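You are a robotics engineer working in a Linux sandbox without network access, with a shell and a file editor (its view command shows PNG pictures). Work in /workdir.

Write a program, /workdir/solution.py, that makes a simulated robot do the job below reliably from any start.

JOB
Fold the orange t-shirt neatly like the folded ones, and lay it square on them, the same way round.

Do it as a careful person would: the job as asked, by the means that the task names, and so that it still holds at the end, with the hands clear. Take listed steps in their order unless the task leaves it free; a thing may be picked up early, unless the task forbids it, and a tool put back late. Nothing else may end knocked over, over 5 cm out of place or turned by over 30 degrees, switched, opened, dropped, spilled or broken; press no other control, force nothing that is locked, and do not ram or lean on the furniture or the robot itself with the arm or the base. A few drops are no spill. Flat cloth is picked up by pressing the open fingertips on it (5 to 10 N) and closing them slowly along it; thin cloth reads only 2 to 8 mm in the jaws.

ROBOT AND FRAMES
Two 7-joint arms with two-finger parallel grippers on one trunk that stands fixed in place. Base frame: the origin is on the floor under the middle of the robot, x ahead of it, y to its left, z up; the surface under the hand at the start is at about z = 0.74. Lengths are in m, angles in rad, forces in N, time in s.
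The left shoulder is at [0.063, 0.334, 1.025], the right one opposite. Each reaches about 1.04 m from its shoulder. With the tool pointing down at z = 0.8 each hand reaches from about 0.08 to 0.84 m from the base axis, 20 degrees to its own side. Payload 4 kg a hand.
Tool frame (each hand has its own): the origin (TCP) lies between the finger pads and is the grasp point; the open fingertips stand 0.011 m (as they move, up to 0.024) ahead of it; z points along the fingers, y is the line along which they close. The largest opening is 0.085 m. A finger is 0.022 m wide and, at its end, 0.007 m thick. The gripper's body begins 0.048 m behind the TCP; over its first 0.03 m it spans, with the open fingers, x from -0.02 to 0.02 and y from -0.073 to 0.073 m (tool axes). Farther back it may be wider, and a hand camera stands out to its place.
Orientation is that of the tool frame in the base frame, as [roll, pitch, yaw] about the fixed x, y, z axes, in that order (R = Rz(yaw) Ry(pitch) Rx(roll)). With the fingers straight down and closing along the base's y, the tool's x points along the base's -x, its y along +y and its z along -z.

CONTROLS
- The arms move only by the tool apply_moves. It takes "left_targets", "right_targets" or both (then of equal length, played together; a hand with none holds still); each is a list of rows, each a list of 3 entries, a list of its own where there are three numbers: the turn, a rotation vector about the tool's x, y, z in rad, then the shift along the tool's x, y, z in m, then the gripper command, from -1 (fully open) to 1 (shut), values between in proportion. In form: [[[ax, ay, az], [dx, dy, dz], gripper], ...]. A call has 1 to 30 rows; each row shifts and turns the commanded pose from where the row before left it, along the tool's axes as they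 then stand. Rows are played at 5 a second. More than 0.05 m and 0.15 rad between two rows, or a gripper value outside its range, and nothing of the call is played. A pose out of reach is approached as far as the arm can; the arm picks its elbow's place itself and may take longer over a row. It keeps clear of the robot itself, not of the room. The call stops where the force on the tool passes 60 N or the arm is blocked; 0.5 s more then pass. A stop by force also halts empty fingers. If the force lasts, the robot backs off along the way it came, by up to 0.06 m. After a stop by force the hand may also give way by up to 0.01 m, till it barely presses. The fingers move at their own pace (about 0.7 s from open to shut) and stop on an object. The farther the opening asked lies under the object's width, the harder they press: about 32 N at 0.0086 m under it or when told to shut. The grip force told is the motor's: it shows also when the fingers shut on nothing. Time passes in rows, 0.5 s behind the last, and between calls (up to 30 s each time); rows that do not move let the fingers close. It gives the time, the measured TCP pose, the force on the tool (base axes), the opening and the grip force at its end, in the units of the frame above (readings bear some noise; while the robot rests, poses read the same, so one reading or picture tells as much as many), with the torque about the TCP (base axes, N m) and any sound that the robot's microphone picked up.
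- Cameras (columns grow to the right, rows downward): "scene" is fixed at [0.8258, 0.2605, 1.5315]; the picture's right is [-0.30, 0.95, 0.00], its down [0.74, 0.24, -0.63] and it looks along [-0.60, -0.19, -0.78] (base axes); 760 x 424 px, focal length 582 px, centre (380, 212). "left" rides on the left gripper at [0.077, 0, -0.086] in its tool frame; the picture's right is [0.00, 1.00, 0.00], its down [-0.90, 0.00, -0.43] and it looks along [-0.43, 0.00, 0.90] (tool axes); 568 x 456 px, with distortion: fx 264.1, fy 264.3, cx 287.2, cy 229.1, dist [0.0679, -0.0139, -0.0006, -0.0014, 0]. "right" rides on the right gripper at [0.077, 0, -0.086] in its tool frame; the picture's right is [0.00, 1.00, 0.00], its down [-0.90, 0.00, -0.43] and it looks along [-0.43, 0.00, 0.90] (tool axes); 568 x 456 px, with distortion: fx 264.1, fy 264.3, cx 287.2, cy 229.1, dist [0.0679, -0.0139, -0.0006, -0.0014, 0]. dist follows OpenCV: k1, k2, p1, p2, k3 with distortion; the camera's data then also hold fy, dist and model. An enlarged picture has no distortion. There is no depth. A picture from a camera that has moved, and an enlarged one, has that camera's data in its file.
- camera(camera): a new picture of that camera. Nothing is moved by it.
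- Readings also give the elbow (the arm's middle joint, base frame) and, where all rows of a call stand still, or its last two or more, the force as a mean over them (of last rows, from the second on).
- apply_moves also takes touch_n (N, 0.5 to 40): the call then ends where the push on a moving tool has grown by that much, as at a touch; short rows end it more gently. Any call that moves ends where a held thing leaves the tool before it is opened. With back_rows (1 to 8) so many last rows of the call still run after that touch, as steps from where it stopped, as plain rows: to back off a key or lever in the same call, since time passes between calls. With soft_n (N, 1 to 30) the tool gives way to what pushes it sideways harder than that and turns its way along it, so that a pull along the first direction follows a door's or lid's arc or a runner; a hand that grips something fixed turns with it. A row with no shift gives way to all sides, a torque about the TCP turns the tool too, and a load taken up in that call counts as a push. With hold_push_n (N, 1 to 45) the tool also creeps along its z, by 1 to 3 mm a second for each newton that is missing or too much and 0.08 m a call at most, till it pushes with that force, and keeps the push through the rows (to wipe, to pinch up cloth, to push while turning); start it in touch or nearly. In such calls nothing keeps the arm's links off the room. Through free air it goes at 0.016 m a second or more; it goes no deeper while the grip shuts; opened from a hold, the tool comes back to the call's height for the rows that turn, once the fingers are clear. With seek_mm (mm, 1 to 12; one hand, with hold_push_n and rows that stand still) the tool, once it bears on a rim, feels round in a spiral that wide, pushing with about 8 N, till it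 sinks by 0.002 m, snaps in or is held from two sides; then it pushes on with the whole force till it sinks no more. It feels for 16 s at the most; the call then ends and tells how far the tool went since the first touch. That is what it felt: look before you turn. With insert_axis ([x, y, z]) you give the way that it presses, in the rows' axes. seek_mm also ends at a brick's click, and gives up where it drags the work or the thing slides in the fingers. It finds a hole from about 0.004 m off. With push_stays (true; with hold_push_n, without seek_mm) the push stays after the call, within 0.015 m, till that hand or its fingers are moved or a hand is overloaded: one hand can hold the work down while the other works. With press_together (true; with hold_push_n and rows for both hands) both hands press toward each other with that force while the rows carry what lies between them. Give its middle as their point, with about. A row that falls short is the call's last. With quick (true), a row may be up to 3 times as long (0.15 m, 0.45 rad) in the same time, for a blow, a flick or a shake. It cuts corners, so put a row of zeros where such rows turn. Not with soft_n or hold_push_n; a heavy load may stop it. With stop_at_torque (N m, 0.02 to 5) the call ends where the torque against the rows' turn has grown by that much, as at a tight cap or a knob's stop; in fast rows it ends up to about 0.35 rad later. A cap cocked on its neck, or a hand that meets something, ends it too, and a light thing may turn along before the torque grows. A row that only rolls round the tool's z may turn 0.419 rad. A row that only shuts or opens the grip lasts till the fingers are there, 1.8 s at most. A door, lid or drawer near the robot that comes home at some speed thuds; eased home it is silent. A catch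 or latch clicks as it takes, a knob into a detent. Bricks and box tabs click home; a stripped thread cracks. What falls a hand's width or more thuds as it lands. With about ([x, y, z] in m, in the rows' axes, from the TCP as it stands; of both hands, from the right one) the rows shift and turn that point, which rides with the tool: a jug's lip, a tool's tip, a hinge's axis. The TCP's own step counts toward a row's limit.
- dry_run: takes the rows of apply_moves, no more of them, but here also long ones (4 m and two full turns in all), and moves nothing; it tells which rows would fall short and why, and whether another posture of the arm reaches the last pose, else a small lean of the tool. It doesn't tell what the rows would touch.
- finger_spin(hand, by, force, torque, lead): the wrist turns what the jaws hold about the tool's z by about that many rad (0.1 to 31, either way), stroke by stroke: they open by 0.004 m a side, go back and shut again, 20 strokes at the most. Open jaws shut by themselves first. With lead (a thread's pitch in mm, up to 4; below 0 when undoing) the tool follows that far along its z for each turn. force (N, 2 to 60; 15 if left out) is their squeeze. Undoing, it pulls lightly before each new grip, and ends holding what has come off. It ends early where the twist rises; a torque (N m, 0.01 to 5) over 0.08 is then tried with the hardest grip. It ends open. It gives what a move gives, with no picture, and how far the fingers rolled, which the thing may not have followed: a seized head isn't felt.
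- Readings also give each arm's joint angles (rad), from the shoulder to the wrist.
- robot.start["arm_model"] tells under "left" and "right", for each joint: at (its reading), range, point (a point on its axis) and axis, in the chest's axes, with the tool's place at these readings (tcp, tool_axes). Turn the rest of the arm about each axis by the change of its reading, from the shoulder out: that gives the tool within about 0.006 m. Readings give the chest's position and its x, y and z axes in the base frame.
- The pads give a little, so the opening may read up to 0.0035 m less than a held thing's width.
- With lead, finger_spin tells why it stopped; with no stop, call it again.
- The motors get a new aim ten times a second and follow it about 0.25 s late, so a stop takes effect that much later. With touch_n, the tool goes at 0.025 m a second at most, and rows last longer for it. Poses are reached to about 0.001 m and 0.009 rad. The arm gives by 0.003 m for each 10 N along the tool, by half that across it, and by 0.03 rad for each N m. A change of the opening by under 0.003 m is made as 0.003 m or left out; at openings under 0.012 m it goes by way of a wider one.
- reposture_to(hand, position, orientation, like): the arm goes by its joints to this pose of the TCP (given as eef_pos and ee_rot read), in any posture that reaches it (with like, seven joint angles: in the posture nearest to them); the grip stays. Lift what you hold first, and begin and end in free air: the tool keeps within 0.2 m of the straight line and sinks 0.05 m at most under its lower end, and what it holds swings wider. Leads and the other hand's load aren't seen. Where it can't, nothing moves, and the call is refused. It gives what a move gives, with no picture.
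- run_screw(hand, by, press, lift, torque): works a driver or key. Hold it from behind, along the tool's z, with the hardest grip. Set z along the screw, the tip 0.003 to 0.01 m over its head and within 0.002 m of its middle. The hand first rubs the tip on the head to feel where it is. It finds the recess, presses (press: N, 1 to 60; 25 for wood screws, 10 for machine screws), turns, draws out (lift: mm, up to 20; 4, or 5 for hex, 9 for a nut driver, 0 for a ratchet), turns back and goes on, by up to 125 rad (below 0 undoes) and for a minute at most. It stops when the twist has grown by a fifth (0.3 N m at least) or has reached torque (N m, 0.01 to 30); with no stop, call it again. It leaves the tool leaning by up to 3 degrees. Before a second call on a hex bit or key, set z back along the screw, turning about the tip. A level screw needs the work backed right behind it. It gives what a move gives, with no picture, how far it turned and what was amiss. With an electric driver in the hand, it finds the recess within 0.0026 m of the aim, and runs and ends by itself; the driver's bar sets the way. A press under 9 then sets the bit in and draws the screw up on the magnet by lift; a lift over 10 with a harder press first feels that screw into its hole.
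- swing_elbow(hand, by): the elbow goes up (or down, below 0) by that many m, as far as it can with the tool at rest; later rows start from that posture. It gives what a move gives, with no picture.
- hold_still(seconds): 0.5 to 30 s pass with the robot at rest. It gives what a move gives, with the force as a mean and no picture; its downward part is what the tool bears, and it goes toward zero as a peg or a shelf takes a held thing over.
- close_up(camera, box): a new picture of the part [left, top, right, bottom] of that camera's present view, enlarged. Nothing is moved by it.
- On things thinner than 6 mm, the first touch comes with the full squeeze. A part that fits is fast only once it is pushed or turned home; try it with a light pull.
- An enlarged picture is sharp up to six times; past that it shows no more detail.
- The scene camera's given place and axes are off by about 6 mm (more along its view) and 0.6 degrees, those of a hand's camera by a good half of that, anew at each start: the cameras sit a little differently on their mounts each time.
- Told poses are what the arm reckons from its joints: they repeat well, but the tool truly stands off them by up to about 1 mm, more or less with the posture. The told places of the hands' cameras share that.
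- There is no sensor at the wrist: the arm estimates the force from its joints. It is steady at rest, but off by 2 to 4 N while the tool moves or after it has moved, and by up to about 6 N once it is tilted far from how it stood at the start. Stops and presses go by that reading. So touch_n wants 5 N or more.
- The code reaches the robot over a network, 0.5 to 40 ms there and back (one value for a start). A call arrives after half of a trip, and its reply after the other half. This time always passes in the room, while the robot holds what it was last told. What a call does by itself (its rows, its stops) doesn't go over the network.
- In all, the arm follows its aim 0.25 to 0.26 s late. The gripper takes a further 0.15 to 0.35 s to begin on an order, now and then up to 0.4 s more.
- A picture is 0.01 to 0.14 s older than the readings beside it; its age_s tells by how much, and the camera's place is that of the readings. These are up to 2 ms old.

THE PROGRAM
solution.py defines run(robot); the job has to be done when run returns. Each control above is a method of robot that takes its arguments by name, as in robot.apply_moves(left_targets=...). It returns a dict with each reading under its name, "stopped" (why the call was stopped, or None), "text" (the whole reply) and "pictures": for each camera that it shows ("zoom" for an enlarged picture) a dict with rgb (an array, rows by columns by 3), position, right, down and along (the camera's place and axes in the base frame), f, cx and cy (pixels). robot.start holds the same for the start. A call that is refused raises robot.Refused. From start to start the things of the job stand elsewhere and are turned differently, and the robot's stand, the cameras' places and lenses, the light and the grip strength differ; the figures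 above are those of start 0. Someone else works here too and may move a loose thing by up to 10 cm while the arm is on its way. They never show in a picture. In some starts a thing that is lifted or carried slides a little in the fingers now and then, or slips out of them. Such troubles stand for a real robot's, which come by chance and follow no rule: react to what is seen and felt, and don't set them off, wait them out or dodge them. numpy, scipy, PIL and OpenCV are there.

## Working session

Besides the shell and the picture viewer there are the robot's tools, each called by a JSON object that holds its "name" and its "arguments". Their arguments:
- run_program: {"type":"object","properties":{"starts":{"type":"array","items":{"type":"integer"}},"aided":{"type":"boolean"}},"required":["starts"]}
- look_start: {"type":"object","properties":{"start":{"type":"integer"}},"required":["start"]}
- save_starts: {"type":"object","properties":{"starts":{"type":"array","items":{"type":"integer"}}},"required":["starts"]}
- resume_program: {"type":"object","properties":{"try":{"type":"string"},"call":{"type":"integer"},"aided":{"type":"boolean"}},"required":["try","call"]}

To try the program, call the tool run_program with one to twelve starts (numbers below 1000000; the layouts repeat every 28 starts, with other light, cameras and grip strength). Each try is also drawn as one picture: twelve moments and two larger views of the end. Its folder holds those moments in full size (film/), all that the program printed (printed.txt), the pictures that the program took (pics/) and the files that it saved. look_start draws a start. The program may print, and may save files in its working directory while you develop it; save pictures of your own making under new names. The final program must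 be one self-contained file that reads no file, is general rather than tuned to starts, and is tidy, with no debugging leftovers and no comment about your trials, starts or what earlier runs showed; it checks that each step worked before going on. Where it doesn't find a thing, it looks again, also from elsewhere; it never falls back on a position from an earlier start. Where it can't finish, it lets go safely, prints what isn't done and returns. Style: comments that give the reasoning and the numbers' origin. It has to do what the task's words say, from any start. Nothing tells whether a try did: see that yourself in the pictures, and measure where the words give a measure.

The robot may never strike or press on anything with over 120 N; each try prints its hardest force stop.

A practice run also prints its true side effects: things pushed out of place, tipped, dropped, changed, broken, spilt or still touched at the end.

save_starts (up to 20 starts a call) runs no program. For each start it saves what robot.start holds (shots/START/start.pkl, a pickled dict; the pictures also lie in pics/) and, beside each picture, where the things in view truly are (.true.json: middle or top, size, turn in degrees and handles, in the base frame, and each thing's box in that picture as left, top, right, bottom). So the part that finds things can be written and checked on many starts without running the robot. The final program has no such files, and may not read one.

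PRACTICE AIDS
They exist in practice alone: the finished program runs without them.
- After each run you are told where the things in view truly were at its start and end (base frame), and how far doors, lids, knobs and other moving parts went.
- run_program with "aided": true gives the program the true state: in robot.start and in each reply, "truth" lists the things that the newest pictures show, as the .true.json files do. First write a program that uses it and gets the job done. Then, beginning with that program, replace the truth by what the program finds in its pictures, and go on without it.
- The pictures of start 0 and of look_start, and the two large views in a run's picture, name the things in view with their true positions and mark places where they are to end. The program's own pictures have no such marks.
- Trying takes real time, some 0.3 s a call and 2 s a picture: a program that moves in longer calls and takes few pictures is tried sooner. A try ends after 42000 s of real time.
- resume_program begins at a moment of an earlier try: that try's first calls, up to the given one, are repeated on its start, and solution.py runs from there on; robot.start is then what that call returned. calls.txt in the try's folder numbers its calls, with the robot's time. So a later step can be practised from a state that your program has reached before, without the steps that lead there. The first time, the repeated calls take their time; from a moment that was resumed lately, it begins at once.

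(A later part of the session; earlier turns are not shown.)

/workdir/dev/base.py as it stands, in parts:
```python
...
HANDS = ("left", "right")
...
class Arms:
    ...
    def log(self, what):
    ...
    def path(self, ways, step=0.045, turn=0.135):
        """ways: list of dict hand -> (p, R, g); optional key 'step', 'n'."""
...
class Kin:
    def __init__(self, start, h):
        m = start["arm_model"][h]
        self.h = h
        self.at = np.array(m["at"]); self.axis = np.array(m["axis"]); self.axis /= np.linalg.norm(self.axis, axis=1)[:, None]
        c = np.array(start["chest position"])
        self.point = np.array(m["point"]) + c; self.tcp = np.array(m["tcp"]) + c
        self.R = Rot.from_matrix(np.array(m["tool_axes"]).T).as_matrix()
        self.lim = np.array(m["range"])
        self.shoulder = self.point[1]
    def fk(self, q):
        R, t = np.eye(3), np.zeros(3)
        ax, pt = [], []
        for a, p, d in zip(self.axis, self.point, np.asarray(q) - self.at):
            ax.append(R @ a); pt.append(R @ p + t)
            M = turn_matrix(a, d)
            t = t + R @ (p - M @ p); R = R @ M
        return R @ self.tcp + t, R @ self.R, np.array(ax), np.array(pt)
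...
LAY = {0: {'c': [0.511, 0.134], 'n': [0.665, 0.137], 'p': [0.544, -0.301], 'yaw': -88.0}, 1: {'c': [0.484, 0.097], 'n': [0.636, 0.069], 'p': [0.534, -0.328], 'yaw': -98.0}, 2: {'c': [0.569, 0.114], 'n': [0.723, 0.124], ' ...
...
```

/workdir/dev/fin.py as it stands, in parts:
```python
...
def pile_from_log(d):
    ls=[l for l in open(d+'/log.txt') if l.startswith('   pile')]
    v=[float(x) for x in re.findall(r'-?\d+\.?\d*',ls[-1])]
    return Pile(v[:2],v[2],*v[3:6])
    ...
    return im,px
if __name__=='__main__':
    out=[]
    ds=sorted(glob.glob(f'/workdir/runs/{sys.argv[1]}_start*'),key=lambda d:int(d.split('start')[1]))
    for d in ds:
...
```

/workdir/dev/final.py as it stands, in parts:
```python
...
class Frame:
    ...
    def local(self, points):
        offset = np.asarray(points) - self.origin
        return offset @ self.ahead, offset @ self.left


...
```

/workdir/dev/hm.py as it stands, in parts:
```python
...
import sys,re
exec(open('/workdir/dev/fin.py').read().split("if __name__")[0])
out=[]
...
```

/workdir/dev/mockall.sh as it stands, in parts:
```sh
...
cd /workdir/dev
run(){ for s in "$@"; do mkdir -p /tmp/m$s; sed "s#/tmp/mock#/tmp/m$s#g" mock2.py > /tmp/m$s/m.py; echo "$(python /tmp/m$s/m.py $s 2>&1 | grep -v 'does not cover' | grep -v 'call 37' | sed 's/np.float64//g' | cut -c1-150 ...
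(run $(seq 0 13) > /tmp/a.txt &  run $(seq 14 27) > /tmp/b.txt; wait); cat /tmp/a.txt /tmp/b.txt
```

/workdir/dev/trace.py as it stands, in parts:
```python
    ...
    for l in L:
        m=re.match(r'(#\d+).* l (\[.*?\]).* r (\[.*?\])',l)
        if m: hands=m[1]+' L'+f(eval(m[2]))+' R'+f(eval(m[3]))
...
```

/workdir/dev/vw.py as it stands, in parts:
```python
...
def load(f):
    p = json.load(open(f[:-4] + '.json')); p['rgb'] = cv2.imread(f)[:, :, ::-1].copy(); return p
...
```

View /workdir/v/p.jpg

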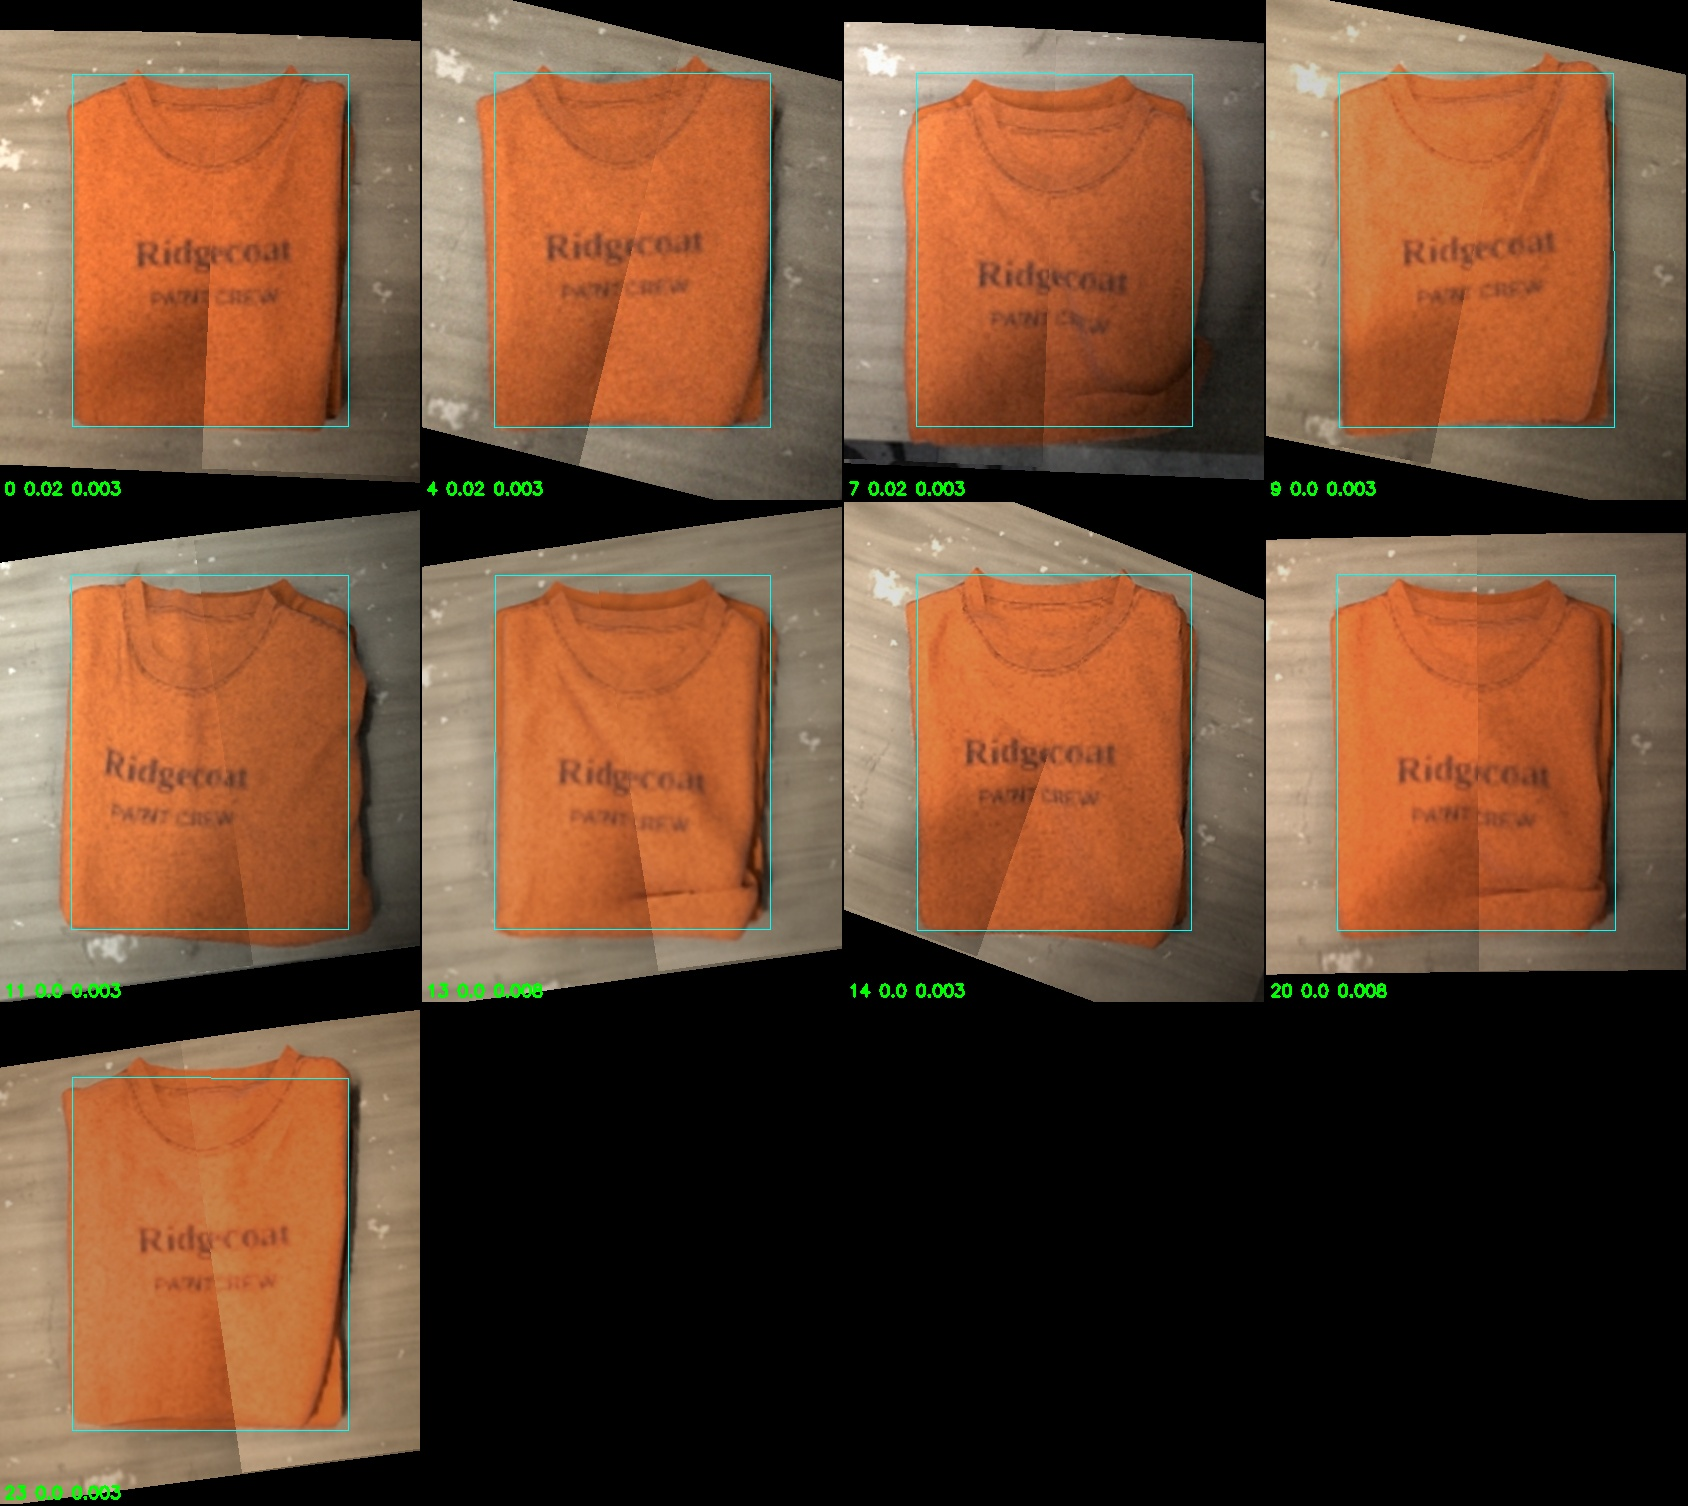

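```bash
cd /workdir; python dev/trace.py 026 0 4 9 23 7 13 14 20 11; for s in 0 4 9 23 7 13 14 20 11 15 19; do echo == $s; grep -E "option|grasps" runs/026_start$s/log.txt | sed 's/np.float64//g' | sed -n '4,6p'; done
```

```text
== 0 [ 0.532 -0.307] 2.2 0.352 0.276 0.768
#109 L( 105, 165, 459) R(-158, 145, 462) hemL ( 157, 169, 420) hemR ( 141, 145,  76) slR (  64, 151,   3) slL (  36, 172, 281) neck ( 169, 120, 348)
#113 L( 107,  -0, 259) R(-160, -21, 266) hemL ( 157,   1, 223) hemR ( 135, 131,   2) slR (  64, 152,   2) slL (  34,   6,  84) neck ( 167, -39, 153)
#117 L( 115, 256,  39) R(-161, 251,  36) hemL ( 158, 228,   2) hemR ( 135, 131,   2) slR (  64, 152,   1) slL (  33, 107,  25) neck ( 173, 135,   2)
#121 L( 115, 287,  72) R(-162, 282,  70) hemL ( 156, 228,   2) hemR ( 135, 131,   2) slR (  64, 152,   1) slL (  33, 106,  25) neck ( 173, 135,   2)
#122 L( 108, 301, 153) R(-170,  61, 151) hemL ( 156, 228,   2) hemR ( 135, 131,   2) slR (  64, 152,   1) slL (  33, 106,  25) neck ( 173, 135,   2)
== 4 [ 0.486 -0.359] 14.0 0.354 0.276 0.768
#109 L( 102, 166, 457) R(-161, 149, 466) hemL ( 140, 160, 388) hemR ( 138, 148,  98) slR (  69, 139,   3) slL (  49, 188, 278) neck ( 179, 139, 347)
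#113 L(  97,   2, 256) R(-165, -21, 267) hemL ( 134,  -5, 191) hemR ( 134,  83,  17) slR (  68, 139,   3) slL (  46,  17,  81) neck ( 179, -28, 158)
#117 L(  99, 253,  37) R(-166, 250,  37) hemL ( 129, 194,   2) hemR ( 130,  94,   2) slR (  68, 139,   1) slL (  45, 105,  24) neck ( 170, 140,   2)
#121 L(  98, 285,  70) R(-168, 280,  71) hemL ( 129, 195,   2) hemR ( 130,  94,   2) slR (  68, 139,   1) slL (  46, 104,  24) neck ( 169, 142,   2)
== 7 [ 0.533 -0.374] 2.3 0.353 0.276 0.775
#108 L(-156, 171, 457) R( 109, 148, 472) hemL ( 130, 167, 404) hemR ( 102, 156,  74) slR (   7, 169,   1) slL (  16, 156, 287) neck ( 152, 131, 333)
#112 L(-157,   3, 259) R( 111, -21, 273) hemL ( 121,   8, 214) hemR (  90, 113,   2) slR (   6, 169,   2) slL (  17,  -5,  95) neck ( 134, -47, 132)
#116 L(-158, 256,  44) R( 108, 251,  42) hemL ( 111, 247,   1) hemR (  91, 116,   2) slR (   6, 169,   1) slL (   7, 131,  17) neck ( 141, 135,   2)
#120 L(-158, 286,  78) R( 108, 282,  77) hemL ( 113, 248,   2) hemR (  91, 116,   2) slR (   6, 169,   1) slL (   6, 130,  16) neck ( 142, 133,   2)
== 9 [ 0.487 -0.342] 11.3 0.354 0.275 0.774
#109 L( 106, 187, 466) R(-159, 165, 466) hemL ( 139, 181, 380) hemR ( 154, 184, 110) slR (  78, 157,   2) slL (  43, 186, 269) neck ( 182, 162, 360)
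#113 L( 105,  19, 265) R(-161,  -1, 271) hemL ( 137,   5, 182) hemR ( 144, 105,  29) slR (  77, 157,   2) slL (  40,   7,  72) neck ( 183,  -2, 166)
#117 L( 106, 253,  41) R(-163, 249,  42) hemL ( 127, 180,   1) hemR ( 142, 118,   1) slR (  77, 157,   1) slL (  43,  95,  13) neck ( 174, 142,   2)
#121 L( 106, 284,  75) R(-163, 278,  77) hemL ( 127, 180,   1) hemR ( 141, 119,   1) slR (  77, 157,   1) slL (  43,  95,  12) neck ( 174, 142,   2)
== 11 [ 0.609 -0.111] -7.9 0.354 0.277 0.773
#110 L(  98, 172, 468) R(-156, 166, 471) hemL ( 155, 167, 379) hemR ( 114, 169, 121) slR (   4, 102,  32) slL (  62, 193, 267) neck ( 158, 145, 372)
#114 L( 104,   9, 271) R(-160,   0, 273) hemL ( 155,  -1, 177) hemR ( 107,  89,   2) slR (   4, 122,  11) slL (  62,  25,  66) neck ( 159, -20, 171)
#118 L( 115, 253,  42) R(-158, 251,  42) hemL ( 147, 177,   4) hemR ( 105,  84,   2) slR (   3, 126,   7) slL (  50,  81,  11) neck ( 159, 158,   4)
#122 L( 114, 286,  75) R(-161, 280,  74) hemL ( 147, 177,   4) hemR ( 105,  84,   2) slR (   3, 126,   7) slL (  50,  81,  10) neck ( 158, 156,   3)
== 13 [ 0.615 -0.359] -8.1 0.354 0.275 0.77
#108 L(-163, 180, 461) R( 114, 167, 469) hemL ( 136, 183, 378) hemR ( 122, 158,  81) slR (   8, 150,   1) slL (  13, 193, 265) neck ( 154, 150, 340)
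#112 L(-162,  18, 264) R( 121,   1, 268) hemL ( 123,  28, 181) hemR ( 108, 147,   4) slR (   8, 150,   1) slL (  14,  17,  71) neck ( 143, -11, 135)
#116 L(-158, 252,  41) R( 118, 249,  37) hemL ( 127, 201,   2) hemR ( 105, 149,   2) slR (   8, 150,   1) slL (   8,  97,  17) neck ( 141, 144,   9)
#120 L(-159, 284,  73) R( 118, 280,  70) hemL ( 126, 201,   2) hemR ( 105, 149,   2) slR (   8, 150,   1) slL (   7,  97,  17) neck ( 141, 141,   6)
== 14 [ 0.529 -0.455] 20.6 0.356 0.274 0.772
#109 L(-163, 200, 442) R( 102, 180, 467) hemL ( 124, 186, 395) hemR (  96, 169,  91) slR (  27, 154,   1) slL (  44, 182, 265) neck ( 170, 150, 340)
#110 L(-164, 192, 442) R( 101, 171, 469) hemL ( 124, 175, 397) hemR (  96, 192,  94) slR (  29, 155,   1) slL (  43, 181, 266) neck ( 168, 142, 342)
#114 L(-167,  23, 243) R( 100,   2, 269) hemL ( 117,  20, 200) hemR (  92, 114,  31) slR (  30, 154,   1) slL (  39,  20,  71) neck ( 165, -20, 135)
#118 L(-164, 263,  37) R(  96, 250,  40) hemL ( 110, 212,   2) hemR (  94, 129,  11) slR (  30, 154,   1) slL (  53,  88,  17) neck ( 167, 137,   2)
#122 L(-164, 292,  71) R(  95, 279,  75) hemL ( 111, 212,   2) hemR (  94, 128,  10) slR (  30, 154,   1) slL (  53,  87,  17) neck ( 168, 136,   2)
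== 20 [ 0.49  -0.466] -0.8 0.355 0.278 0.77
#109 L(-159, 195, 447) R( 124, 168, 469) hemL ( 149, 184, 387) hemR ( 130, 152,  84) slR (  11, 147,   2) slL (  19, 177, 274) neck ( 159, 139, 343)
#113 L(-163,  24, 252) R( 124,  -1, 270) hemL ( 137,  23, 188) hemR ( 110, 136,   2) slR (  11, 150,   1) slL (  13,  16,  79) neck ( 150, -12, 134)
#117 L(-161, 260,  36) R( 122, 255,  39) hemL ( 143, 207,   2) hemR ( 110, 137,   2) slR (  11, 150,   1) slL (  25, 100,  17) neck ( 154, 140,   5)
#121 L(-162, 291,  70) R( 123, 285,  73) hemL ( 143, 207,   2) hemR ( 110, 137,   2) slR (  11, 150,   1) slL (  24,  98,  17) neck ( 154, 138,   4)
== 23 [ 0.505 -0.366] -7.8 0.353 0.276 0.784
#109 L(  85, 184, 473) R(-161, 168, 482) hemL ( 131, 192, 439) hemR ( 134, 197, 108) slR (  81, 150,   9) slL (  35, 190, 293) neck ( 173, 157, 370)
#113 L(  85,  20, 275) R(-167,   0, 283) hemL ( 130,  24, 242) hemR ( 132, 111,  34) slR (  82, 151,   1) slL (  35,  19,  96) neck ( 174,  -9, 177)
#117 L(  95, 257,  53) R(-167, 250,  51) hemL ( 133, 235,   3) hemR ( 134, 123,  14) slR (  82, 151,   1) slL (  38, 107,  20) neck ( 174, 140,   1)
#121 L(  94, 286,  88) R(-166, 281,  86) hemL ( 134, 236,   2) hemR ( 134, 123,  14) slR (  82, 151,   1) slL (  38, 107,  19) neck ( 176, 138,   1)
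== 0
   option right 0.001 [(0.0, 7, 18), (0.0, 49, 45)] 0.359 0.9 0.324
   option left 0.0 [(0.0, 1, 0), (0.0, 1, -9)] 0.359 0.9 0.324
   grasps {'left': ([0.561, 0.242], 1, 0, 0.0), 'right': ([0.297, 0.238], 1, 9, 0.0)}
== 4
   option right 0.012 [(0.0, 0, 12), (0.0, 0, 0)] 0.368 0.0 0.333
   option left 0.0 [(0.0, 0, 0), (0.0, 0, -3)] 0.368 0.0 0.333
   grasps {'left': ([0.561, 0.209], 0, 0, 0.0), 'right': ([0.307, 0.209], 0, 3, 0.0)}
== 9
   option right 0.001 [(0.0, 6, 15), (0.0, 0, 0)] 0.363 0.0 0.327
   option left 0.0 [(0.0, 0, 0), (0.0, 0, -6)] 0.363 0.0 0.327
   grasps {'left': ([0.562, 0.227], 0, 0, 0.0), 'right': ([0.303, 0.227], 0, 6, 0.0)}
== 23
   option right 0.0 [(0.0, 0, 12), (0.0, 0, 0)] 0.371 0.0 0.329
   option left 0.0 [(0.0, 0, 0), (0.0, 0, -3)] 0.371 0.0 0.329
   grasps {'left': ([0.552, 0.21], 0, 0, 0.0), 'right': ([0.301, 0.21], 0, 3, 0.0)}
== 7
   option right 0.0 [(0.0, -1, 24), (0.0, -1, 15)] 0.358 -1.1 0.324
   option left 0.002 [(0.0, -1, 0), (0.0, 11, 30)] 0.358 -1.1 0.324
   grasps {'right': ([0.677, 0.169], -1, 24, 0.0), 'left': ([0.413, 0.174], -1, 15, 0.0)}
== 13
   option right 0.0 [(0.0, 4, 30), (0.0, -8, 15)] 0.352 -1.5 0.317
   option left 0.026 [(0.0, -2, 0), (0.0, 16, 33)] 0.352 -1.5 0.317
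   grasps {'right': ([0.687, 0.199], 4, 30, 0.0), 'left': ([0.423, 0.206], -8, 15, 0.0)}
== 14
   option right 0.025 [(0.0, 1, 0), (0.0, 1, 0)] 0.367 0.8 0.331
   option left 0.031 [(0.0, 1, 0), (0.0, 1, 0)] 0.367 0.8 0.331
   grasps {'right': ([0.55, 0.131], 1, 0, 0.0), 'left': ([0.295, 0.128], 1, 0, 0.0)}
== 20
   option right 0.032 [(0.0, -1, 0), (0.0, -1, 0)] 0.353 -1.3 0.329
   option left 0.048 [(0.0, -1, 0), (0.0, -1, 0)] 0.353 -1.3 0.329
   grasps {'right': ([0.588, 0.088], -1, 0, 0.0), 'left': ([0.319, 0.094], -1, 0, 0.0)}
== 11
   option right 0.0 [(0.0, 18, 48), (0.0, -30, 24)] 0.359 0.0 0.332
   option left 0.0 [(0.0, 0, 0), (0.0, 30, 39)] 0.359 0.0 0.332
   grasps {'left': ([0.717, 0.299], 0, 0, 0.0), 'right': ([0.453, 0.299], 30, 39, 0.0)}
== 15
   option right 0.0 [((0.015), 54, 60), (0.0, 0, 0)] 0.359 0.0 0.33
   option left 0.0 [(0.0, 0, 0), (0.0, 48, 57)] 0.359 0.0 0.33
   option right 0.0 [((0.065), 52, 60), (0.0, -8, 0)] 0.353 -7.6 0.318
== 19
   option right 0.0 [(0.0, 17, 39), (0.0, -127, 42)] 0.365 -1.2 0.333
   option left 0.0 [(0.0, -1, 0), (0.0, -49, -15)] 0.365 -1.2 0.333
   option right 0.0 [(0.0, 18, 45), (0.0, -54, 57)] 0.363 0.0 0.305
```

```bash
cd /workdir; awk '/>> fold_onto_pile/{f=1} f' runs/026_start20/log.txt | grep -v "^       J" | cut -c1-420 | head -50
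```

```text
>> fold_onto_pile
>> take
   option right 0.032 [(0.0, -1, 0), (0.0, -1, 0)] 0.353 -1.3 0.329
   option left 0.048 [(0.0, -1, 0), (0.0, -1, 0)] 0.353 -1.3 0.329
#101 [ 2765s] t=186.7 apply9 l [0.519, 0.404, 1.201] w=0.0852 F=[-3.2, 0.5, 0.2] r [0.517, -0.5, 1.204] w=0.0852 F=[-1.9, -0.2, 2.1] 
#102 [ 2776s] t=190.8 apply14 l [0.519, 0.404, 1.201] w=0.0852 F=[-1.3, -0.3, -1.7] r [0.574, 0.075, 0.965] w=0.0704 F=[-1.2, 1.2, 2.3] 
#103 [ 2779s] t=191.9 apply3 l [0.519, 0.404, 1.201] w=0.0852 F=[-1.4, 0.3, -1.1] r [0.587, 0.087, 0.854] w=0.0704 F=[-0.6, 1.5, 2.7] 
#104 [ 2786s] t=195.2 apply10 l [0.319, 0.094, 0.967] w=0.0704 F=[-2.2, 0.5, -0.1] r [0.587, 0.087, 0.854] w=0.0704 F=[0.5, 1.2, 1.7] 
#105 [ 2789s] t=196.4 apply3 l [0.318, 0.094, 0.853] w=0.0704 F=[-2.2, -0.4, 1.5] r [0.587, 0.087, 0.854] w=0.0704 F=[0.7, 1.1, 1.6] 
>> lies_as_seen
#106 camera right
#107 camera left
   seen True
#108 [ 3087s] t=202.2 apply16 l [0.319, 0.093, 0.793] w=0.0071 F=[-1.6, 0.8, -0.3] r [0.587, 0.088, 0.792] w=0.0068 F=[-0.4, 1.1, 3.0] 
       T {'centre': [0.451, -0.04, 0.752], 'corners': [[0.592, -0.256, 0.742], [0.594, 0.136, 0.745], [0.304, 0.158, 0.769], [0.302, -0.261, 0.755]], 'top_z': 0.798, 'own_corners': [[0.586, 0.128, 0.744], [0.583, -0.247, 0.742], [0.497, -0.324, 0.754], [0.454, 0.208, 0.741]], 'lies_open': 0.46, 'neck': [0.624, -0.024, 0.745]}
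   grasps {'right': ([0.588, 0.088], -1, 0, 0.0), 'left': ([0.319, 0.094], -1, 0, 0.0)}
>> carry
#109 [ 3527s] t=208.7 apply29 l [0.332, -0.408, 1.226] w=0.0068 F=[3.6, 0.1, -2.1] r [0.614, -0.439, 1.248] w=0.0068 F=[-4.5, -0.4, 0.1] 
       T {'centre': [0.476, -0.454, 1.072], 'corners': [[0.64, -0.423, 1.166], [0.314, -0.415, 1.212], [0.378, -0.542, 0.907], [0.657, -0.503, 1.05]], 'top_z': 1.254, 'own_corners': [[0.64, -0.423, 1.166], [0.62, -0.455, 0.863], [0.501, -0.458, 0.781], [0.51, -0.428, 1.053]], 'lies_open': 0.09, 'neck': [0.649, -0.468, 1.122]}
#110 camera scene
#111 camera left
#112 camera right
>> carry
#113 [ 3712s] t=211.5 apply11 l [0.325, -0.579, 1.031] w=0.0068 F=[3.8, -0.7, -1.0] r [0.612, -0.608, 1.049] w=0.0068 F=[-5.2, 1.4, 0.7] 
       T {'centre': [0.466, -0.582, 0.901], 'corners': [[0.662, -0.629, 0.99], [0.605, -0.476, 0.79], [0.361, -0.513, 0.8], [0.319, -0.635, 0.921]], 'top_z': 1.054, 'own_corners': [[0.625, -0.584, 0.967], [0.6, -0.471, 0.781], [0.501, -0.455, 0.78], [0.501, -0.589, 0.858]], 'lies_open': 0.14, 'neck': [0.638, -0.619, 0.913]}
#114 camera scene
#115 camera left
#116 camera right
>> carry
#117 [ 3998s] t=215.1 apply15 l [0.331, -0.343, 0.815] w=0.0068 F=[1.9, -2.2, 3.1] r [0.614, -0.352, 0.818] w=0.0068 F=[-4.6, -0.4, 3.4] 
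       T {'centre': [0.471, -0.46, 0.795], 'corners': [[0.627, -0.588, 0.79], [0.638, -0.344, 0.789], [0.31, -0.339, 0.804], [0.337, -0.581, 0.809]], 'top_z': 0.837, 'own_corners': [[0.634, -0.4, 0.781], [0.6, -0.47, 0.781], [0.501, -0.455, 0.78], [0.514, -0.505, 0.796]], 'lies_open': 0.24, 'neck': [0.644, -0.467, 0.784]}
#118 camera scene
#119 camera left
#120 camera right
#121 [ 4130s] t=216.9 apply6 l [0.33, -0.312, 0.849] w=0.0348 F=[-2.0, -0.5, -2.3] r [0.615, -0.322, 0.852] w=0.0348 F=[-2.4, 0.1, 1.4] 
       T {'centre': [0.471, -0.46, 0.794], 'corners': [[0.627, -0.588, 0.789], [0.635, -0.326, 0.785], [0.313, -0.328, 0.795], [0.336, -0.582, 0.807]], 'top_z': 0.836, 'own_corners': [[0.634, -0.4, 0.781], [0.6, -0.47, 0.781], [0.501, -0.455, 0.78], [0.513, -0.507, 0.796]], 'lies_open': 0.26, 'neck': [0.644, -0.469, 0.783]}
#122 [ 4156s] t=218.8 apply6 l [0.338, -0.092, 0.93] w=0.0348 F=[-1.6, -1.5, -1.9] r [0.616, -0.322, 0.932] w=0.0348 F=[-0.4, 0.9, 2.8] 
>> check_packet
#123 [ 4168s] t=222.4 apply12 l [0.519, 0.33, 1.202] w=0.0852 F=[-1.6, -0.8, 0.0] r [0.616, -0.322, 0.932] w=0.0348 F=[-0.4, 0.4, 4.1] 
#124 [ 4175s] t=224.8 apply9 l [0.519, 0.33, 1.202] w=0.0852 F=[-1.8, 0.0, 0.0] r [0.427, -0.548, 1.202] w=0.0852 F=[-1.2, -0.7, 2.0] 
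#125 camera right
#126 [ 4182s] t=226.1 apply4 l [0.519, 0.33, 1.202] w=0.0852 F=[-2.3, 0.8, 0.4] r [0.428, -0.385, 1.202] w=0.0852 F=[-0.9, 1.6, 1.4] 
#127 camera right
```

```bash
cd /workdir; cat dev/base.py | head -80; cat dev/t1.py | head -50; python - <<'E'
import sys; sys.path.insert(0,'/workdir/dev')
from base import LAY
for k in range(28): print(k, LAY[k])
E
```

```text
import time, pickle, json
import numpy as np
import cv2
from scipy.spatial.transform import Rotation as Rot, Slerp

HANDS = ("left", "right")
OPEN, SHUT = -1.0, 1.0
DOWN = np.diag([-1.0, 1.0, -1.0])

def rz(a): return Rot.from_rotvec([0, 0, a]).as_matrix()
def ry(a): return Rot.from_rotvec([0, a, 0]).as_matrix()
def rx(a): return Rot.from_rotvec([a, 0, 0]).as_matrix()
def grip_for(width): return float(np.clip(1 - 2 * width / 0.085, -1, 1))
D = np.radians

class Arms:
    def __init__(self, robot):
        self.robot = robot
        self.last = robot.start
        self.grip = {h: (OPEN if robot.start[h + "_gripper_width"] > 0.02 else SHUT) for h in HANDS}
        self.t0 = time.time()
        self.n = 0
        self.aim = {}
    def pos(self, h): return np.array(self.last[h + "_eef_pos"], float)
    def rot(self, h): return Rot.from_euler("xyz", self.last[h + "_ee_rot"]).as_matrix()
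    def width(self, h): return self.last[h + "_gripper_width"]
    def force(self, h): return np.array(self.last[h + "_ft_force"], float)
    def cmd(self, h):
        p, R = self.pos(h), self.rot(h)
        a = self.aim.get(h)
        if a is not None and np.linalg.norm(a[0] - p) < 0.009 and Rot.from_matrix(a[1].T @ R).magnitude() < 0.06: return a
        return p, R
    def rows(self, h, poses):
        p, R = self.cmd(h)
        out = []
        for q, S, g in poses:
            out.append([Rot.from_matrix(R.T @ S).as_rotvec().tolist(), (R.T @ (q - p)).tolist(), float(g)])
            p, R = q, S
        return out
    def play(self, tracks, **kw):
        n = len(next(iter(tracks.values())))
        for i in range(0, n, 30):
            args = {h + "_targets": self.rows(h, t[i:i + 30]) for h, t in tracks.items()}
            self.last = self.robot.apply_moves(**args, **kw)
            for h, t in tracks.items():
                self.grip[h] = t[i:i + 30][-1][2]
                self.aim[h] = None if self.last['stopped'] or 'hold_push_n' in kw else t[i:i + 30][-1][:2]
            self.log('move')
            if self.last["stopped"]: break
        return self.last
    def log(self, what):
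        r = self.last
        self.n += 1
        with open('log.txt', 'a') as f:
            extra = [l for l in r["text"].split("\n") if not l.startswith(("time:", "left_", "right_", "chest")) and "joints allow" not in l]
            print(f"[{time.strftime('%H:%M:%S')} {time.time()-self.t0:5.0f}s] t={r['time']} {what} stop={(r['stopped'] or '')[:90]}", *[f"{h[0]} {np.round(r[h+'_eef_pos'],3).tolist()} w={r[h+'_gripper_width']} F={r[h+'_ft_force']}" for h in HANDS], extra, file=f)
            print('       J', *[np.round(r[h+'_joint angles'],2).tolist() for h in HANDS], file=f)
            for t in r.get('truth', []) or []:
                if isinstance(t, dict) and t['name'] == 'orange t-shirt': print('       T', {k: v for k, v in t.items() if k in ('own_corners','neck','lies_open')}, file=f)
    def path(self, ways, step=0.045, turn=0.135):
        """ways: list of dict hand -> (p, R, g); optional key 'step', 'n'."""
        hands = [h for h in HANDS if any(h in w for w in ways)]
        cur = {h: (*self.cmd(h), self.grip[h]) for h in hands}
        tr = {h: [] for h in hands}
        for w in ways:
            nxt = {}
            n = w.get('n', 1)
            for h in hands:
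                p, R, g = (list(w.get(h, ())) + [None] * 3)[:3]
                nxt[h] = (cur[h][0] if p is None else np.array(p, float), cur[h][1] if R is None else R, cur[h][2] if g is None else g)
                n = max(n, int(np.ceil(np.linalg.norm(nxt[h][0] - cur[h][0]) / w.get('step', step))),
                        int(np.ceil(Rot.from_matrix(cur[h][1].T @ nxt[h][1]).magnitude() / turn)))
            for h in hands:
                v = Rot.from_matrix(cur[h][1].T @ nxt[h][1]).as_rotvec()
                for k in range(1, n + 1):
                    s = k / n
                    tr[h].append((cur[h][0] + s * (nxt[h][0] - cur[h][0]), cur[h][1] @ Rot.from_rotvec(s * v).as_matrix(), cur[h][2] + s * (nxt[h][2] - cur[h][2])))
            cur = nxt
        return tr
    def go(self, *ways, step=0.045, turn=0.135, **kw):
import sys; sys.path.insert(0,'/workdir/dev')
import vw, glob, json, os
from vw import load, tile, label, save
src=''.join(open('/workdir/dev/src/'+f).read() for f in sorted(os.listdir('/workdir/dev/src')) if f.endswith('.py'))
exec(src)
def pics(run): return {os.path.basename(f)[:-4]: load(f) for f in sorted(glob.glob(f'/workdir/runs/{run}/pics/*.png'))}
def colour(ps, z=CLOTH):
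    fin=np.zeros(GRID.shape[:2]); im=np.zeros((*fin.shape,3),np.uint8)
    for p in ps:
        u,v,f=project(p,GRID,z); m=f>fin; im[m]=cv2.remap(p['rgb'],u,v,cv2.INTER_LINEAR)[m]; fin[m]=f[m]
    return im
def outline(im,m,c=(0,255,0)):
    im[m&~ndimage.binary_erosion(m)]=c; return im
def dot(im,p,c=(0,0,255),r=3):
    q=np.round((np.asarray(p)-GRID[0,0])/CELL).astype(int); cv2.circle(im,(int(q[1]),int(q[0])),r,c,-1)
def line(im,a,b,c=(0,255,255)):
    q=np.round((np.array([a,b])-GRID[0,0])/CELL).astype(int); cv2.line(im,(int(q[0,1]),int(q[0,0])),(int(q[1,1]),int(q[1,0])),c,1)
def crop(im,x0,x1,y0,y1):
    i=lambda v,k:max(0,int(round((v-GRID[0,0,k])/CELL)))
    return np.ascontiguousarray(im[i(x0,0):i(x0,0)+int((x1-x0)/CELL),i(y0,1):i(y0,1)+int((y1-y0)/CELL)][::-1,::-1])
def true(s): return json.load(open(glob.glob(f'/workdir/shots/{s}/pics/*scene.true.json')[0]))['things']
SS=[8,10,11,12,13,14,15,17,19,20,21,26]
0 {'c': [0.511, 0.134], 'n': [0.665, 0.137], 'p': [0.544, -0.301], 'yaw': -88.0}
1 {'c': [0.484, 0.097], 'n': [0.636, 0.069], 'p': [0.534, -0.328], 'yaw': -98.0}
2 {'c': [0.569, 0.114], 'n': [0.723, 0.124], 'p': [0.58, -0.353], 'yaw': -73.0}
3 {'c': [0.537, 0.101], 'n': [0.69, 0.081], 'p': [0.581, -0.318], 'yaw': -87.0}
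4 {'c': [0.478, 0.056], 'n': [0.632, 0.05], 'p': [0.488, -0.363], 'yaw': -76.0}
5 {'c': [0.523, 0.101], 'n': [0.677, 0.096], 'p': [0.515, -0.341], 'yaw': -88.0}
6 {'c': [0.519, 0.134], 'n': [0.672, 0.121], 'p': [0.578, -0.305], 'yaw': -73.0}
7 {'c': [0.573, 0.064], 'n': [0.727, 0.057], 'p': [0.539, -0.369], 'yaw': -87.0}
8 {'c': [0.559, 0.165], 'n': [0.713, 0.175], 'p': [0.524, -0.279], 'yaw': -92.0}
9 {'c': [0.509, 0.091], 'n': [0.662, 0.07], 'p': [0.489, -0.334], 'yaw': -78.0}
10 {'c': [0.55, 0.036], 'n': [0.704, 0.03], 'p': [0.571, -0.409], 'yaw': -99.0}
11 {'c': [0.61, 0.335], 'n': [0.764, 0.332], 'p': [0.615, -0.103], 'yaw': -99.0}
12 {'c': [0.484, 0.038], 'n': [0.637, 0.02], 'p': [0.505, -0.408], 'yaw': -102.0}
13 {'c': [0.569, 0.112], 'n': [0.724, 0.111], 'p': [0.618, -0.347], 'yaw': -98.0}
14 {'c': [0.508, -0.006], 'n': [0.662, -0.013], 'p': [0.53, -0.454], 'yaw': -69.0}
15 {'c': [0.57, 0.497], 'n': [0.724, 0.483], 'p': [0.604, 0.052], 'yaw': -80.0}
16 {'c': [0.521, -0.011], 'n': [0.675, -0.006], 'p': [0.531, -0.421], 'yaw': -84.0}
17 {'c': [0.497, 0.082], 'n': [0.651, 0.074], 'p': [0.469, -0.346], 'yaw': -80.0}
18 {'c': [0.544, 0.0], 'n': [0.696, -0.024], 'p': [0.564, -0.453], 'yaw': -83.0}
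19 {'c': [0.466, 0.391], 'n': [0.621, 0.399], 'p': [0.524, -0.039], 'yaw': -91.0}
20 {'c': [0.472, -0.022], 'n': [0.626, -0.034], 'p': [0.497, -0.461], 'yaw': -91.0}
21 {'c': [0.49, -0.027], 'n': [0.644, -0.033], 'p': [0.507, -0.449], 'yaw': -103.0}
22 {'c': [0.476, 0.006], 'n': [0.63, 0.016], 'p': [0.5, -0.43], 'yaw': -85.0}
23 {'c': [0.508, 0.094], 'n': [0.663, 0.093], 'p': [0.5, -0.356], 'yaw': -98.0}
24 {'c': [0.496, 0.158], 'n': [0.649, 0.137], 'p': [0.501, -0.309], 'yaw': -92.0}
25 {'c': [0.568, 0.157], 'n': [0.722, 0.16], 'p': [0.56, -0.287], 'yaw': -92.0}
26 {'c': [0.592, -0.063], 'n': [0.745, -0.08], 'p': [0.567, -0.469], 'yaw': -91.0}
27 {'c': [0.514, 0.156], 'n': [0.668, 0.153], 'p': [0.505, -0.284], 'yaw': -81.0}
```

```bash
cd /workdir; sed -n '80,140p' dev/base.py; cat > dev/lean.py <<'E'
# lean.py RUN [starts]: each hand's fingers (in the pile's frame) at the hang, and how the cloth hung
import sys,re,ast,pickle
exec(open('/workdir/dev/fin.py').read().split("if __name__")[0])
from base import Kin
for d in sorted(glob.glob(f'/workdir/runs/{sys.argv[1]}_start*'),key=lambda d:int(d.split('start')[1])):
    s=d.split('start')[1]
    if len(sys.argv)>2 and s not in sys.argv[2:]: continue
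    T=open(d+'/log.txt').read()
    if '>> fold_onto_pile' not in T or 'option' not in T: continue
    st=pickle.load(open(f'/workdir/shots/{int(s)%28}/start.pkl','rb'))
    K={h:Kin(st['arm_model'][h],st) if False else None for h in HANDS}
    pile=pile_from_log(d)
    L=T[T.rindex('>> fold_onto_pile'):]
    if '>> carry' not in L: continue
    print('==',s)
E
sed -n '1,40p' dev/mock.py
```

```text
    def go(self, *ways, step=0.045, turn=0.135, **kw):
        return self.play(self.path(ways, step, turn), **kw)

def dump(name, obj):
    pickle.dump(obj, open(name + '.pkl', 'wb'))

def project(pic, P):
    P = np.asarray(P, float) - np.asarray(pic["position"])
    z = P @ np.asarray(pic["along"])
    zz = np.maximum(z, 1e-3)
    x, y = P @ np.asarray(pic["right"]) / zz, P @ np.asarray(pic["down"]) / zz
    r2 = x * x + y * y
    ok = (z > 0.02) & (r2 < 2.6)
    if pic.get("dist") is not None:
        k1, k2, p1, p2, k3 = pic["dist"]
        r2 = np.minimum(r2, 2.6)
        k = 1 + r2 * (k1 + r2 * (k2 + r2 * k3))
        x, y = x * k + 2 * p1 * x * y + p2 * (r2 + 2 * x * x), y * k + p1 * (r2 + 2 * y * y) + 2 * p2 * x * y
    u, v = pic["f"] * x + pic["cx"], pic.get("fy", pic["f"]) * y + pic["cy"]
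    return np.where(ok, u, -1e4), np.where(ok, v, -1e4)

def ortho(pic, box, z=0.742, res=0.002, img=None):
    xs = np.arange(box[0], box[1], res); ys = np.arange(box[2], box[3], res)
    X, Y = np.meshgrid(xs, ys, indexing="ij")
    u, v = project(pic, np.stack([X, Y, np.full_like(X, z)], -1))
    return cv2.remap(pic["rgb"] if img is None else img, (u - 0.5).astype(np.float32), (v - 0.5).astype(np.float32), cv2.INTER_LINEAR)

def tool(yaw, lean=0.0, toward=0.0):
    """degrees. yaw: azimuth of the camera side; lean of the fingers from straight down toward an azimuth."""
    b = D(toward)
    return Rot.from_rotvec(D(lean) * np.array([np.sin(b), -np.cos(b), 0])).as_matrix() @ rz(D(yaw)) @ np.diag([1.0, -1, -1])

def turn_matrix(axis, a):
    x, y, z = axis
    K = np.array([[0, -z, y], [z, 0, -x], [-y, x, 0]])
    return np.eye(3) + np.sin(a) * K + (1 - np.cos(a)) * K @ K

class Kin:
    def __init__(self, start, h):
        m = start["arm_model"][h]
        self.h = h
        self.at = np.array(m["at"]); self.axis = np.array(m["axis"]); self.axis /= np.linalg.norm(self.axis, axis=1)[:, None]
        c = np.array(start["chest position"])
        self.point = np.array(m["point"]) + c; self.tcp = np.array(m["tcp"]) + c
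        self.R = Rot.from_matrix(np.array(m["tool_axes"]).T).as_matrix()
        self.lim = np.array(m["range"])
        self.shoulder = self.point[1]
    def fk(self, q):
        R, t = np.eye(3), np.zeros(3)
        ax, pt = [], []
        for a, p, d in zip(self.axis, self.point, np.asarray(q) - self.at):
            ax.append(R @ a); pt.append(R @ p + t)
            M = turn_matrix(a, d)
            t = t + R @ (p - M @ p); R = R @ M
        return R @ self.tcp + t, R @ self.R, np.array(ax), np.array(pt)
    def ik(self, p, R, q0=None, margin=0.05, iters=80):
        if q0 is None:
            az = np.arctan2(*(np.asarray(p) - self.shoulder)[1::-1])
            s = -1 if self.h == "left" else 1
            q0 = np.array([s * az, 0.6, 0, 1.3, 0, 1.0, 0])
            S = self.fk(q0)[1]
"""Kinematics-only stand-in for the robot: catches exceptions and unreachable rows."""
import sys, os, pickle, importlib.util
sys.path.insert(0, '/workdir/dev')
import numpy as np
from scipy.spatial.transform import Rotation as Rot
from base import Kin, HANDS
class Mock:
    class Refused(Exception): pass
    def __init__(self, s):
        self.start = pickle.load(open(f'/workdir/shots/{s}/start.pkl', 'rb'))
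        self.K = {h: Kin(self.start, h) for h in HANDS}
        self.q = {h: np.array(self.start[h + '_joint angles']) for h in HANDS}
        if os.environ.get('FROM'):
            l = [x for x in open('/workdir/runs/' + os.environ['FROM'] + '/log.txt') if x.strip().startswith('J ')][-1]
            a, b = eval(l.strip()[2:].replace('] [', '], ['))
            self.q = dict(left=np.array(a), right=np.array(b))
        self.w = {h: 0.085 for h in HANDS}; self.t = 0; self.n = 0
        if os.environ.get('FROM'): self.start = dict(self.start, **{k: v for k, v in self.reply().items() if k != 'pictures'})
    def reply(self, stopped=None):
        r = dict(stopped=stopped, text='', time=round(self.t, 1), pictures={}); self.n += 1
        for h in HANDS:
            p, R = self.K[h].fk(self.q[h])[:2]
            r.update({h + '_eef_pos': p.tolist(), h + '_ee_rot': Rot.from_matrix(R).as_euler('xyz').tolist(), h + '_gripper_width': round(self.w[h], 4), h + '_ft_force': [0, 0, 0], h + '_joint angles': self.q[h].tolist()})
        y = getattr(self, 'yc', 0.15)
        r['truth'] = [dict(name='orange t-shirt', own_corners=[[0.77, y + 0.23, 0.74], [0.77, y - 0.23, 0.74], [0.3, y + 0.3, 0.74], [0.3, y - 0.3, 0.74]], neck=[0.45, y, 0.74])]
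        return r
    def apply_moves(self, left_targets=None, right_targets=None, quick=False, **kw):
        n = 0
        for h, rows in zip(HANDS, (left_targets, right_targets)):
            if not rows: continue
            n = len(rows); assert n <= 30
            p, R = self.K[h].fk(self.q[h])[:2]; worst = (0,)
            for i, (a, d, g) in enumerate(rows):
                assert np.linalg.norm(d) <= (0.15 if quick else 0.05) and np.linalg.norm(a) <= (0.45 if quick else 0.15) and -1 <= g <= 1, (a, d, g)
                p = p + R @ d; R = R @ Rot.from_rotvec(a).as_matrix()
                self.q[h], e = self.K[h].ik(p, R, self.q[h], margin=0.0, iters=25)
                if e > worst[0]: worst = (round(e, 3), i, np.round(p, 3), np.round(self.q[h], 2))
                self.w[h] = max(0.003, (1 - g) / 2 * 0.085)
            if worst[0] > 0.003: print('  SHORT call', self.n + 1, h, *worst)
        self.t += 0.2 * n + 0.5
```

```bash
cd /workdir; cat > dev/lean.py <<'E'
# lean.py RUN [starts]: each hand's fingers (in the pile's frame) at the hang, and how the cloth hung
import sys,re,ast,pickle
exec(open('/workdir/dev/fin.py').read().split("if __name__")[0])
from base import Kin
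for d in sorted(glob.glob(f'/workdir/runs/{sys.argv[1]}_start*'),key=lambda d:int(d.split('start')[1])):
    s=d.split('start')[1]
    if len(sys.argv)>2 and s not in sys.argv[2:]: continue
    T=open(d+'/log.txt').read()
    if '>> fold_onto_pile' not in T or 'option' not in T: continue
    st=pickle.load(open(f'/workdir/shots/{int(s)%28}/start.pkl','rb'))
    K={h:Kin(st,h) for h in HANDS}
    pile=pile_from_log(d)
    L=T[T.rindex('>> fold_onto_pile'):]
    if '>> carry' not in L: continue
    L=L[L.index('>> carry'):].split('>> carry')[1].split('\n')
    J=[l for l in L if l.strip().startswith('J ')][-1]; q=dict(zip(HANDS,eval(J.strip()[2:].replace('] [','], ['))))
    m=[re.match(r'(#\d+).* l (\[.*?\]).* r (\[.*?\])',l) for l in L]; m=[x for x in m if x][-1]; P=dict(left=np.array(eval(m[2])),right=np.array(eval(m[3])))
    t=[ast.literal_eval(l.strip()[2:]) for l in L if l.startswith('       T')]
    out=s.rjust(3)
    hs=sorted(HANDS,key=lambda h:-pile.local(P[h][:2])[0]); tips={}
    for h in hs:
        R=K[h].fk(np.array(q[h]))[1]; z=R[:,2]; tips[h]=P[h]+0.024*z
        out+=f" {h[0]} fwd {np.degrees(np.arctan2(z[:2]@pile.ahead,-z[2])):4.0f} side {np.degrees(np.arcsin(z[:2]@pile.left)):4.0f} tip ({pile.local(tips[h][:2])[0]*1000:4.0f},{(tips[h][2]-.779)*1000:4.0f}) |"
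    if t:
        t=t[-1]; a=lambda p:pile.local(np.array(p[:2]))[0]*1000; c=t['own_corners']
        out+=f" neck-slR {a(t['neck'])-a(c[2]):4.0f} neck-slL {a(t['neck'])-a(c[3]):4.0f} neck {a(t['neck']):4.0f} slR {a(c[2]):4.0f} neck below far tip {(tips[hs[0]][2]-t['neck'][2])*1000:4.0f} hemR {a(c[1]):4.0f}"
    print(out)
E
python dev/lean.py 026; python dev/lean.py 025
```

```text
  0 l fwd   44 side  -39 tip ( 118, 445) | r fwd    4 side    1 tip (-156, 438) | neck-slR  106 neck-slL  133 neck  169 slR   64 neck below far tip   97 hemR  141
  4 l fwd   28 side  -46 tip ( 110, 442) | r fwd    5 side   -2 tip (-159, 442) | neck-slR  110 neck-slL  130 neck  179 slR   69 neck below far tip   95 hemR  138
  7 r fwd   20 side   -2 tip ( 118, 449) | l fwd   48 side  -62 tip (-148, 450) | neck-slR  145 neck-slL  136 neck  152 slR    7 neck below far tip  116 hemR  102
  9 l fwd   29 side  -42 tip ( 114, 451) | r fwd    6 side   -1 tip (-156, 442) | neck-slR  104 neck-slL  139 neck  182 slR   78 neck below far tip   91 hemR  154
 11 l fwd   45 side  -18 tip ( 114, 452) | r fwd    7 side    7 tip (-153, 447) | neck-slR  153 neck-slL   95 neck  158 slR    4 neck below far tip   80 hemR  114
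 13 r fwd   31 side    4 tip ( 126, 449) | l fwd   30 side  -30 tip (-152, 443) | neck-slR  145 neck-slL  140 neck  154 slR    8 neck below far tip  109 hemR  122
 14 r fwd   14 side   -7 tip ( 107, 446) | l fwd -129 side  -90 tip (-164, 442) | neck-slR  138 neck-slL  125 neck  168 slR   29 neck below far tip  104 hemR   96
 15 l fwd   24 side   -3 tip ( 192, 366) | r fwd   10 side   -1 tip (-128, 400) | neck-slR  -24 neck-slL -133 neck  257 slR  281 neck below far tip  403 hemR  202
 19 l fwd   23 side   43 tip ( 330,  -4) | r fwd   25 side   38 tip ( 317,   4) | neck-slR   10 neck-slL -122 neck  202 slR  192 neck below far tip   33 hemR   89
 20 r fwd   17 side   -3 tip ( 131, 446) | l fwd   91 side  -69 tip (-150, 447) | neck-slR  148 neck-slL  140 neck  159 slR   11 neck below far tip  103 hemR  130
 23 l fwd   50 side  -36 tip (  99, 461) | r fwd    8 side    2 tip (-157, 458) | neck-slR   92 neck-slL  138 neck  173 slR   81 neck below far tip   91 hemR  134
  0 l fwd   23 side  -21 tip (  98, 320) | r fwd   -6 side    0 tip (-171, 319) | neck-slR  208 neck-slL  122 neck  164 slR  -44 neck below far tip  115 hemR   62
  4 l fwd   13 side  -23 tip (  86, 319) | r fwd   -6 side    1 tip (-175, 319) | neck-slR   61 neck-slL  135 neck  164 slR  103 neck below far tip  131 hemR   59
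  7 r fwd   24 side   -0 tip ( 110, 328) | l fwd   27 side  -22 tip (-152, 328) | neck-slR  105 neck-slL  129 neck  157 slR   53 neck below far tip  119 hemR  107
 13 r fwd   30 side    3 tip ( 110, 329) | l fwd   31 side  -11 tip (-153, 329) | neck-slR  137 neck-slL  133 neck  157 slR   21 neck below far tip  116 hemR   85
 14 r fwd    0 side    0 tip (  87, 319) | l fwd   -0 side  -70 tip (-167, 321) | neck-slR   86 neck-slL  120 neck  160 slR   74 neck below far tip  125 hemR   68
 20 r fwd   -0 side    0 tip (  99, 322) | l fwd   28 side  -48 tip (-154, 326) | neck-slR  134 neck-slL  123 neck  155 slR   21 neck below far tip  118 hemR   90
 24 r fwd    0 side    0 tip (  90, 329) | l fwd   10 side  -18 tip (-159, 330) | neck-slR  127 neck-slL  134 neck  163 slR   37 neck below far tip  125 hemR   87
 25 r fwd   18 side    2 tip ( 117, 329) | l fwd   20 side  -14 tip (-148, 327) | neck-slR   96 neck-slL  125 neck  151 slR   55 neck below far tip  121 hemR  121
 26 r fwd   12 side    0 tip ( 114, 319) | l fwd   39 side  -41 tip (-153, 323) | neck-slR  112 neck-slL  109 neck  144 slR   32 neck below far tip  117 hemR   89
```

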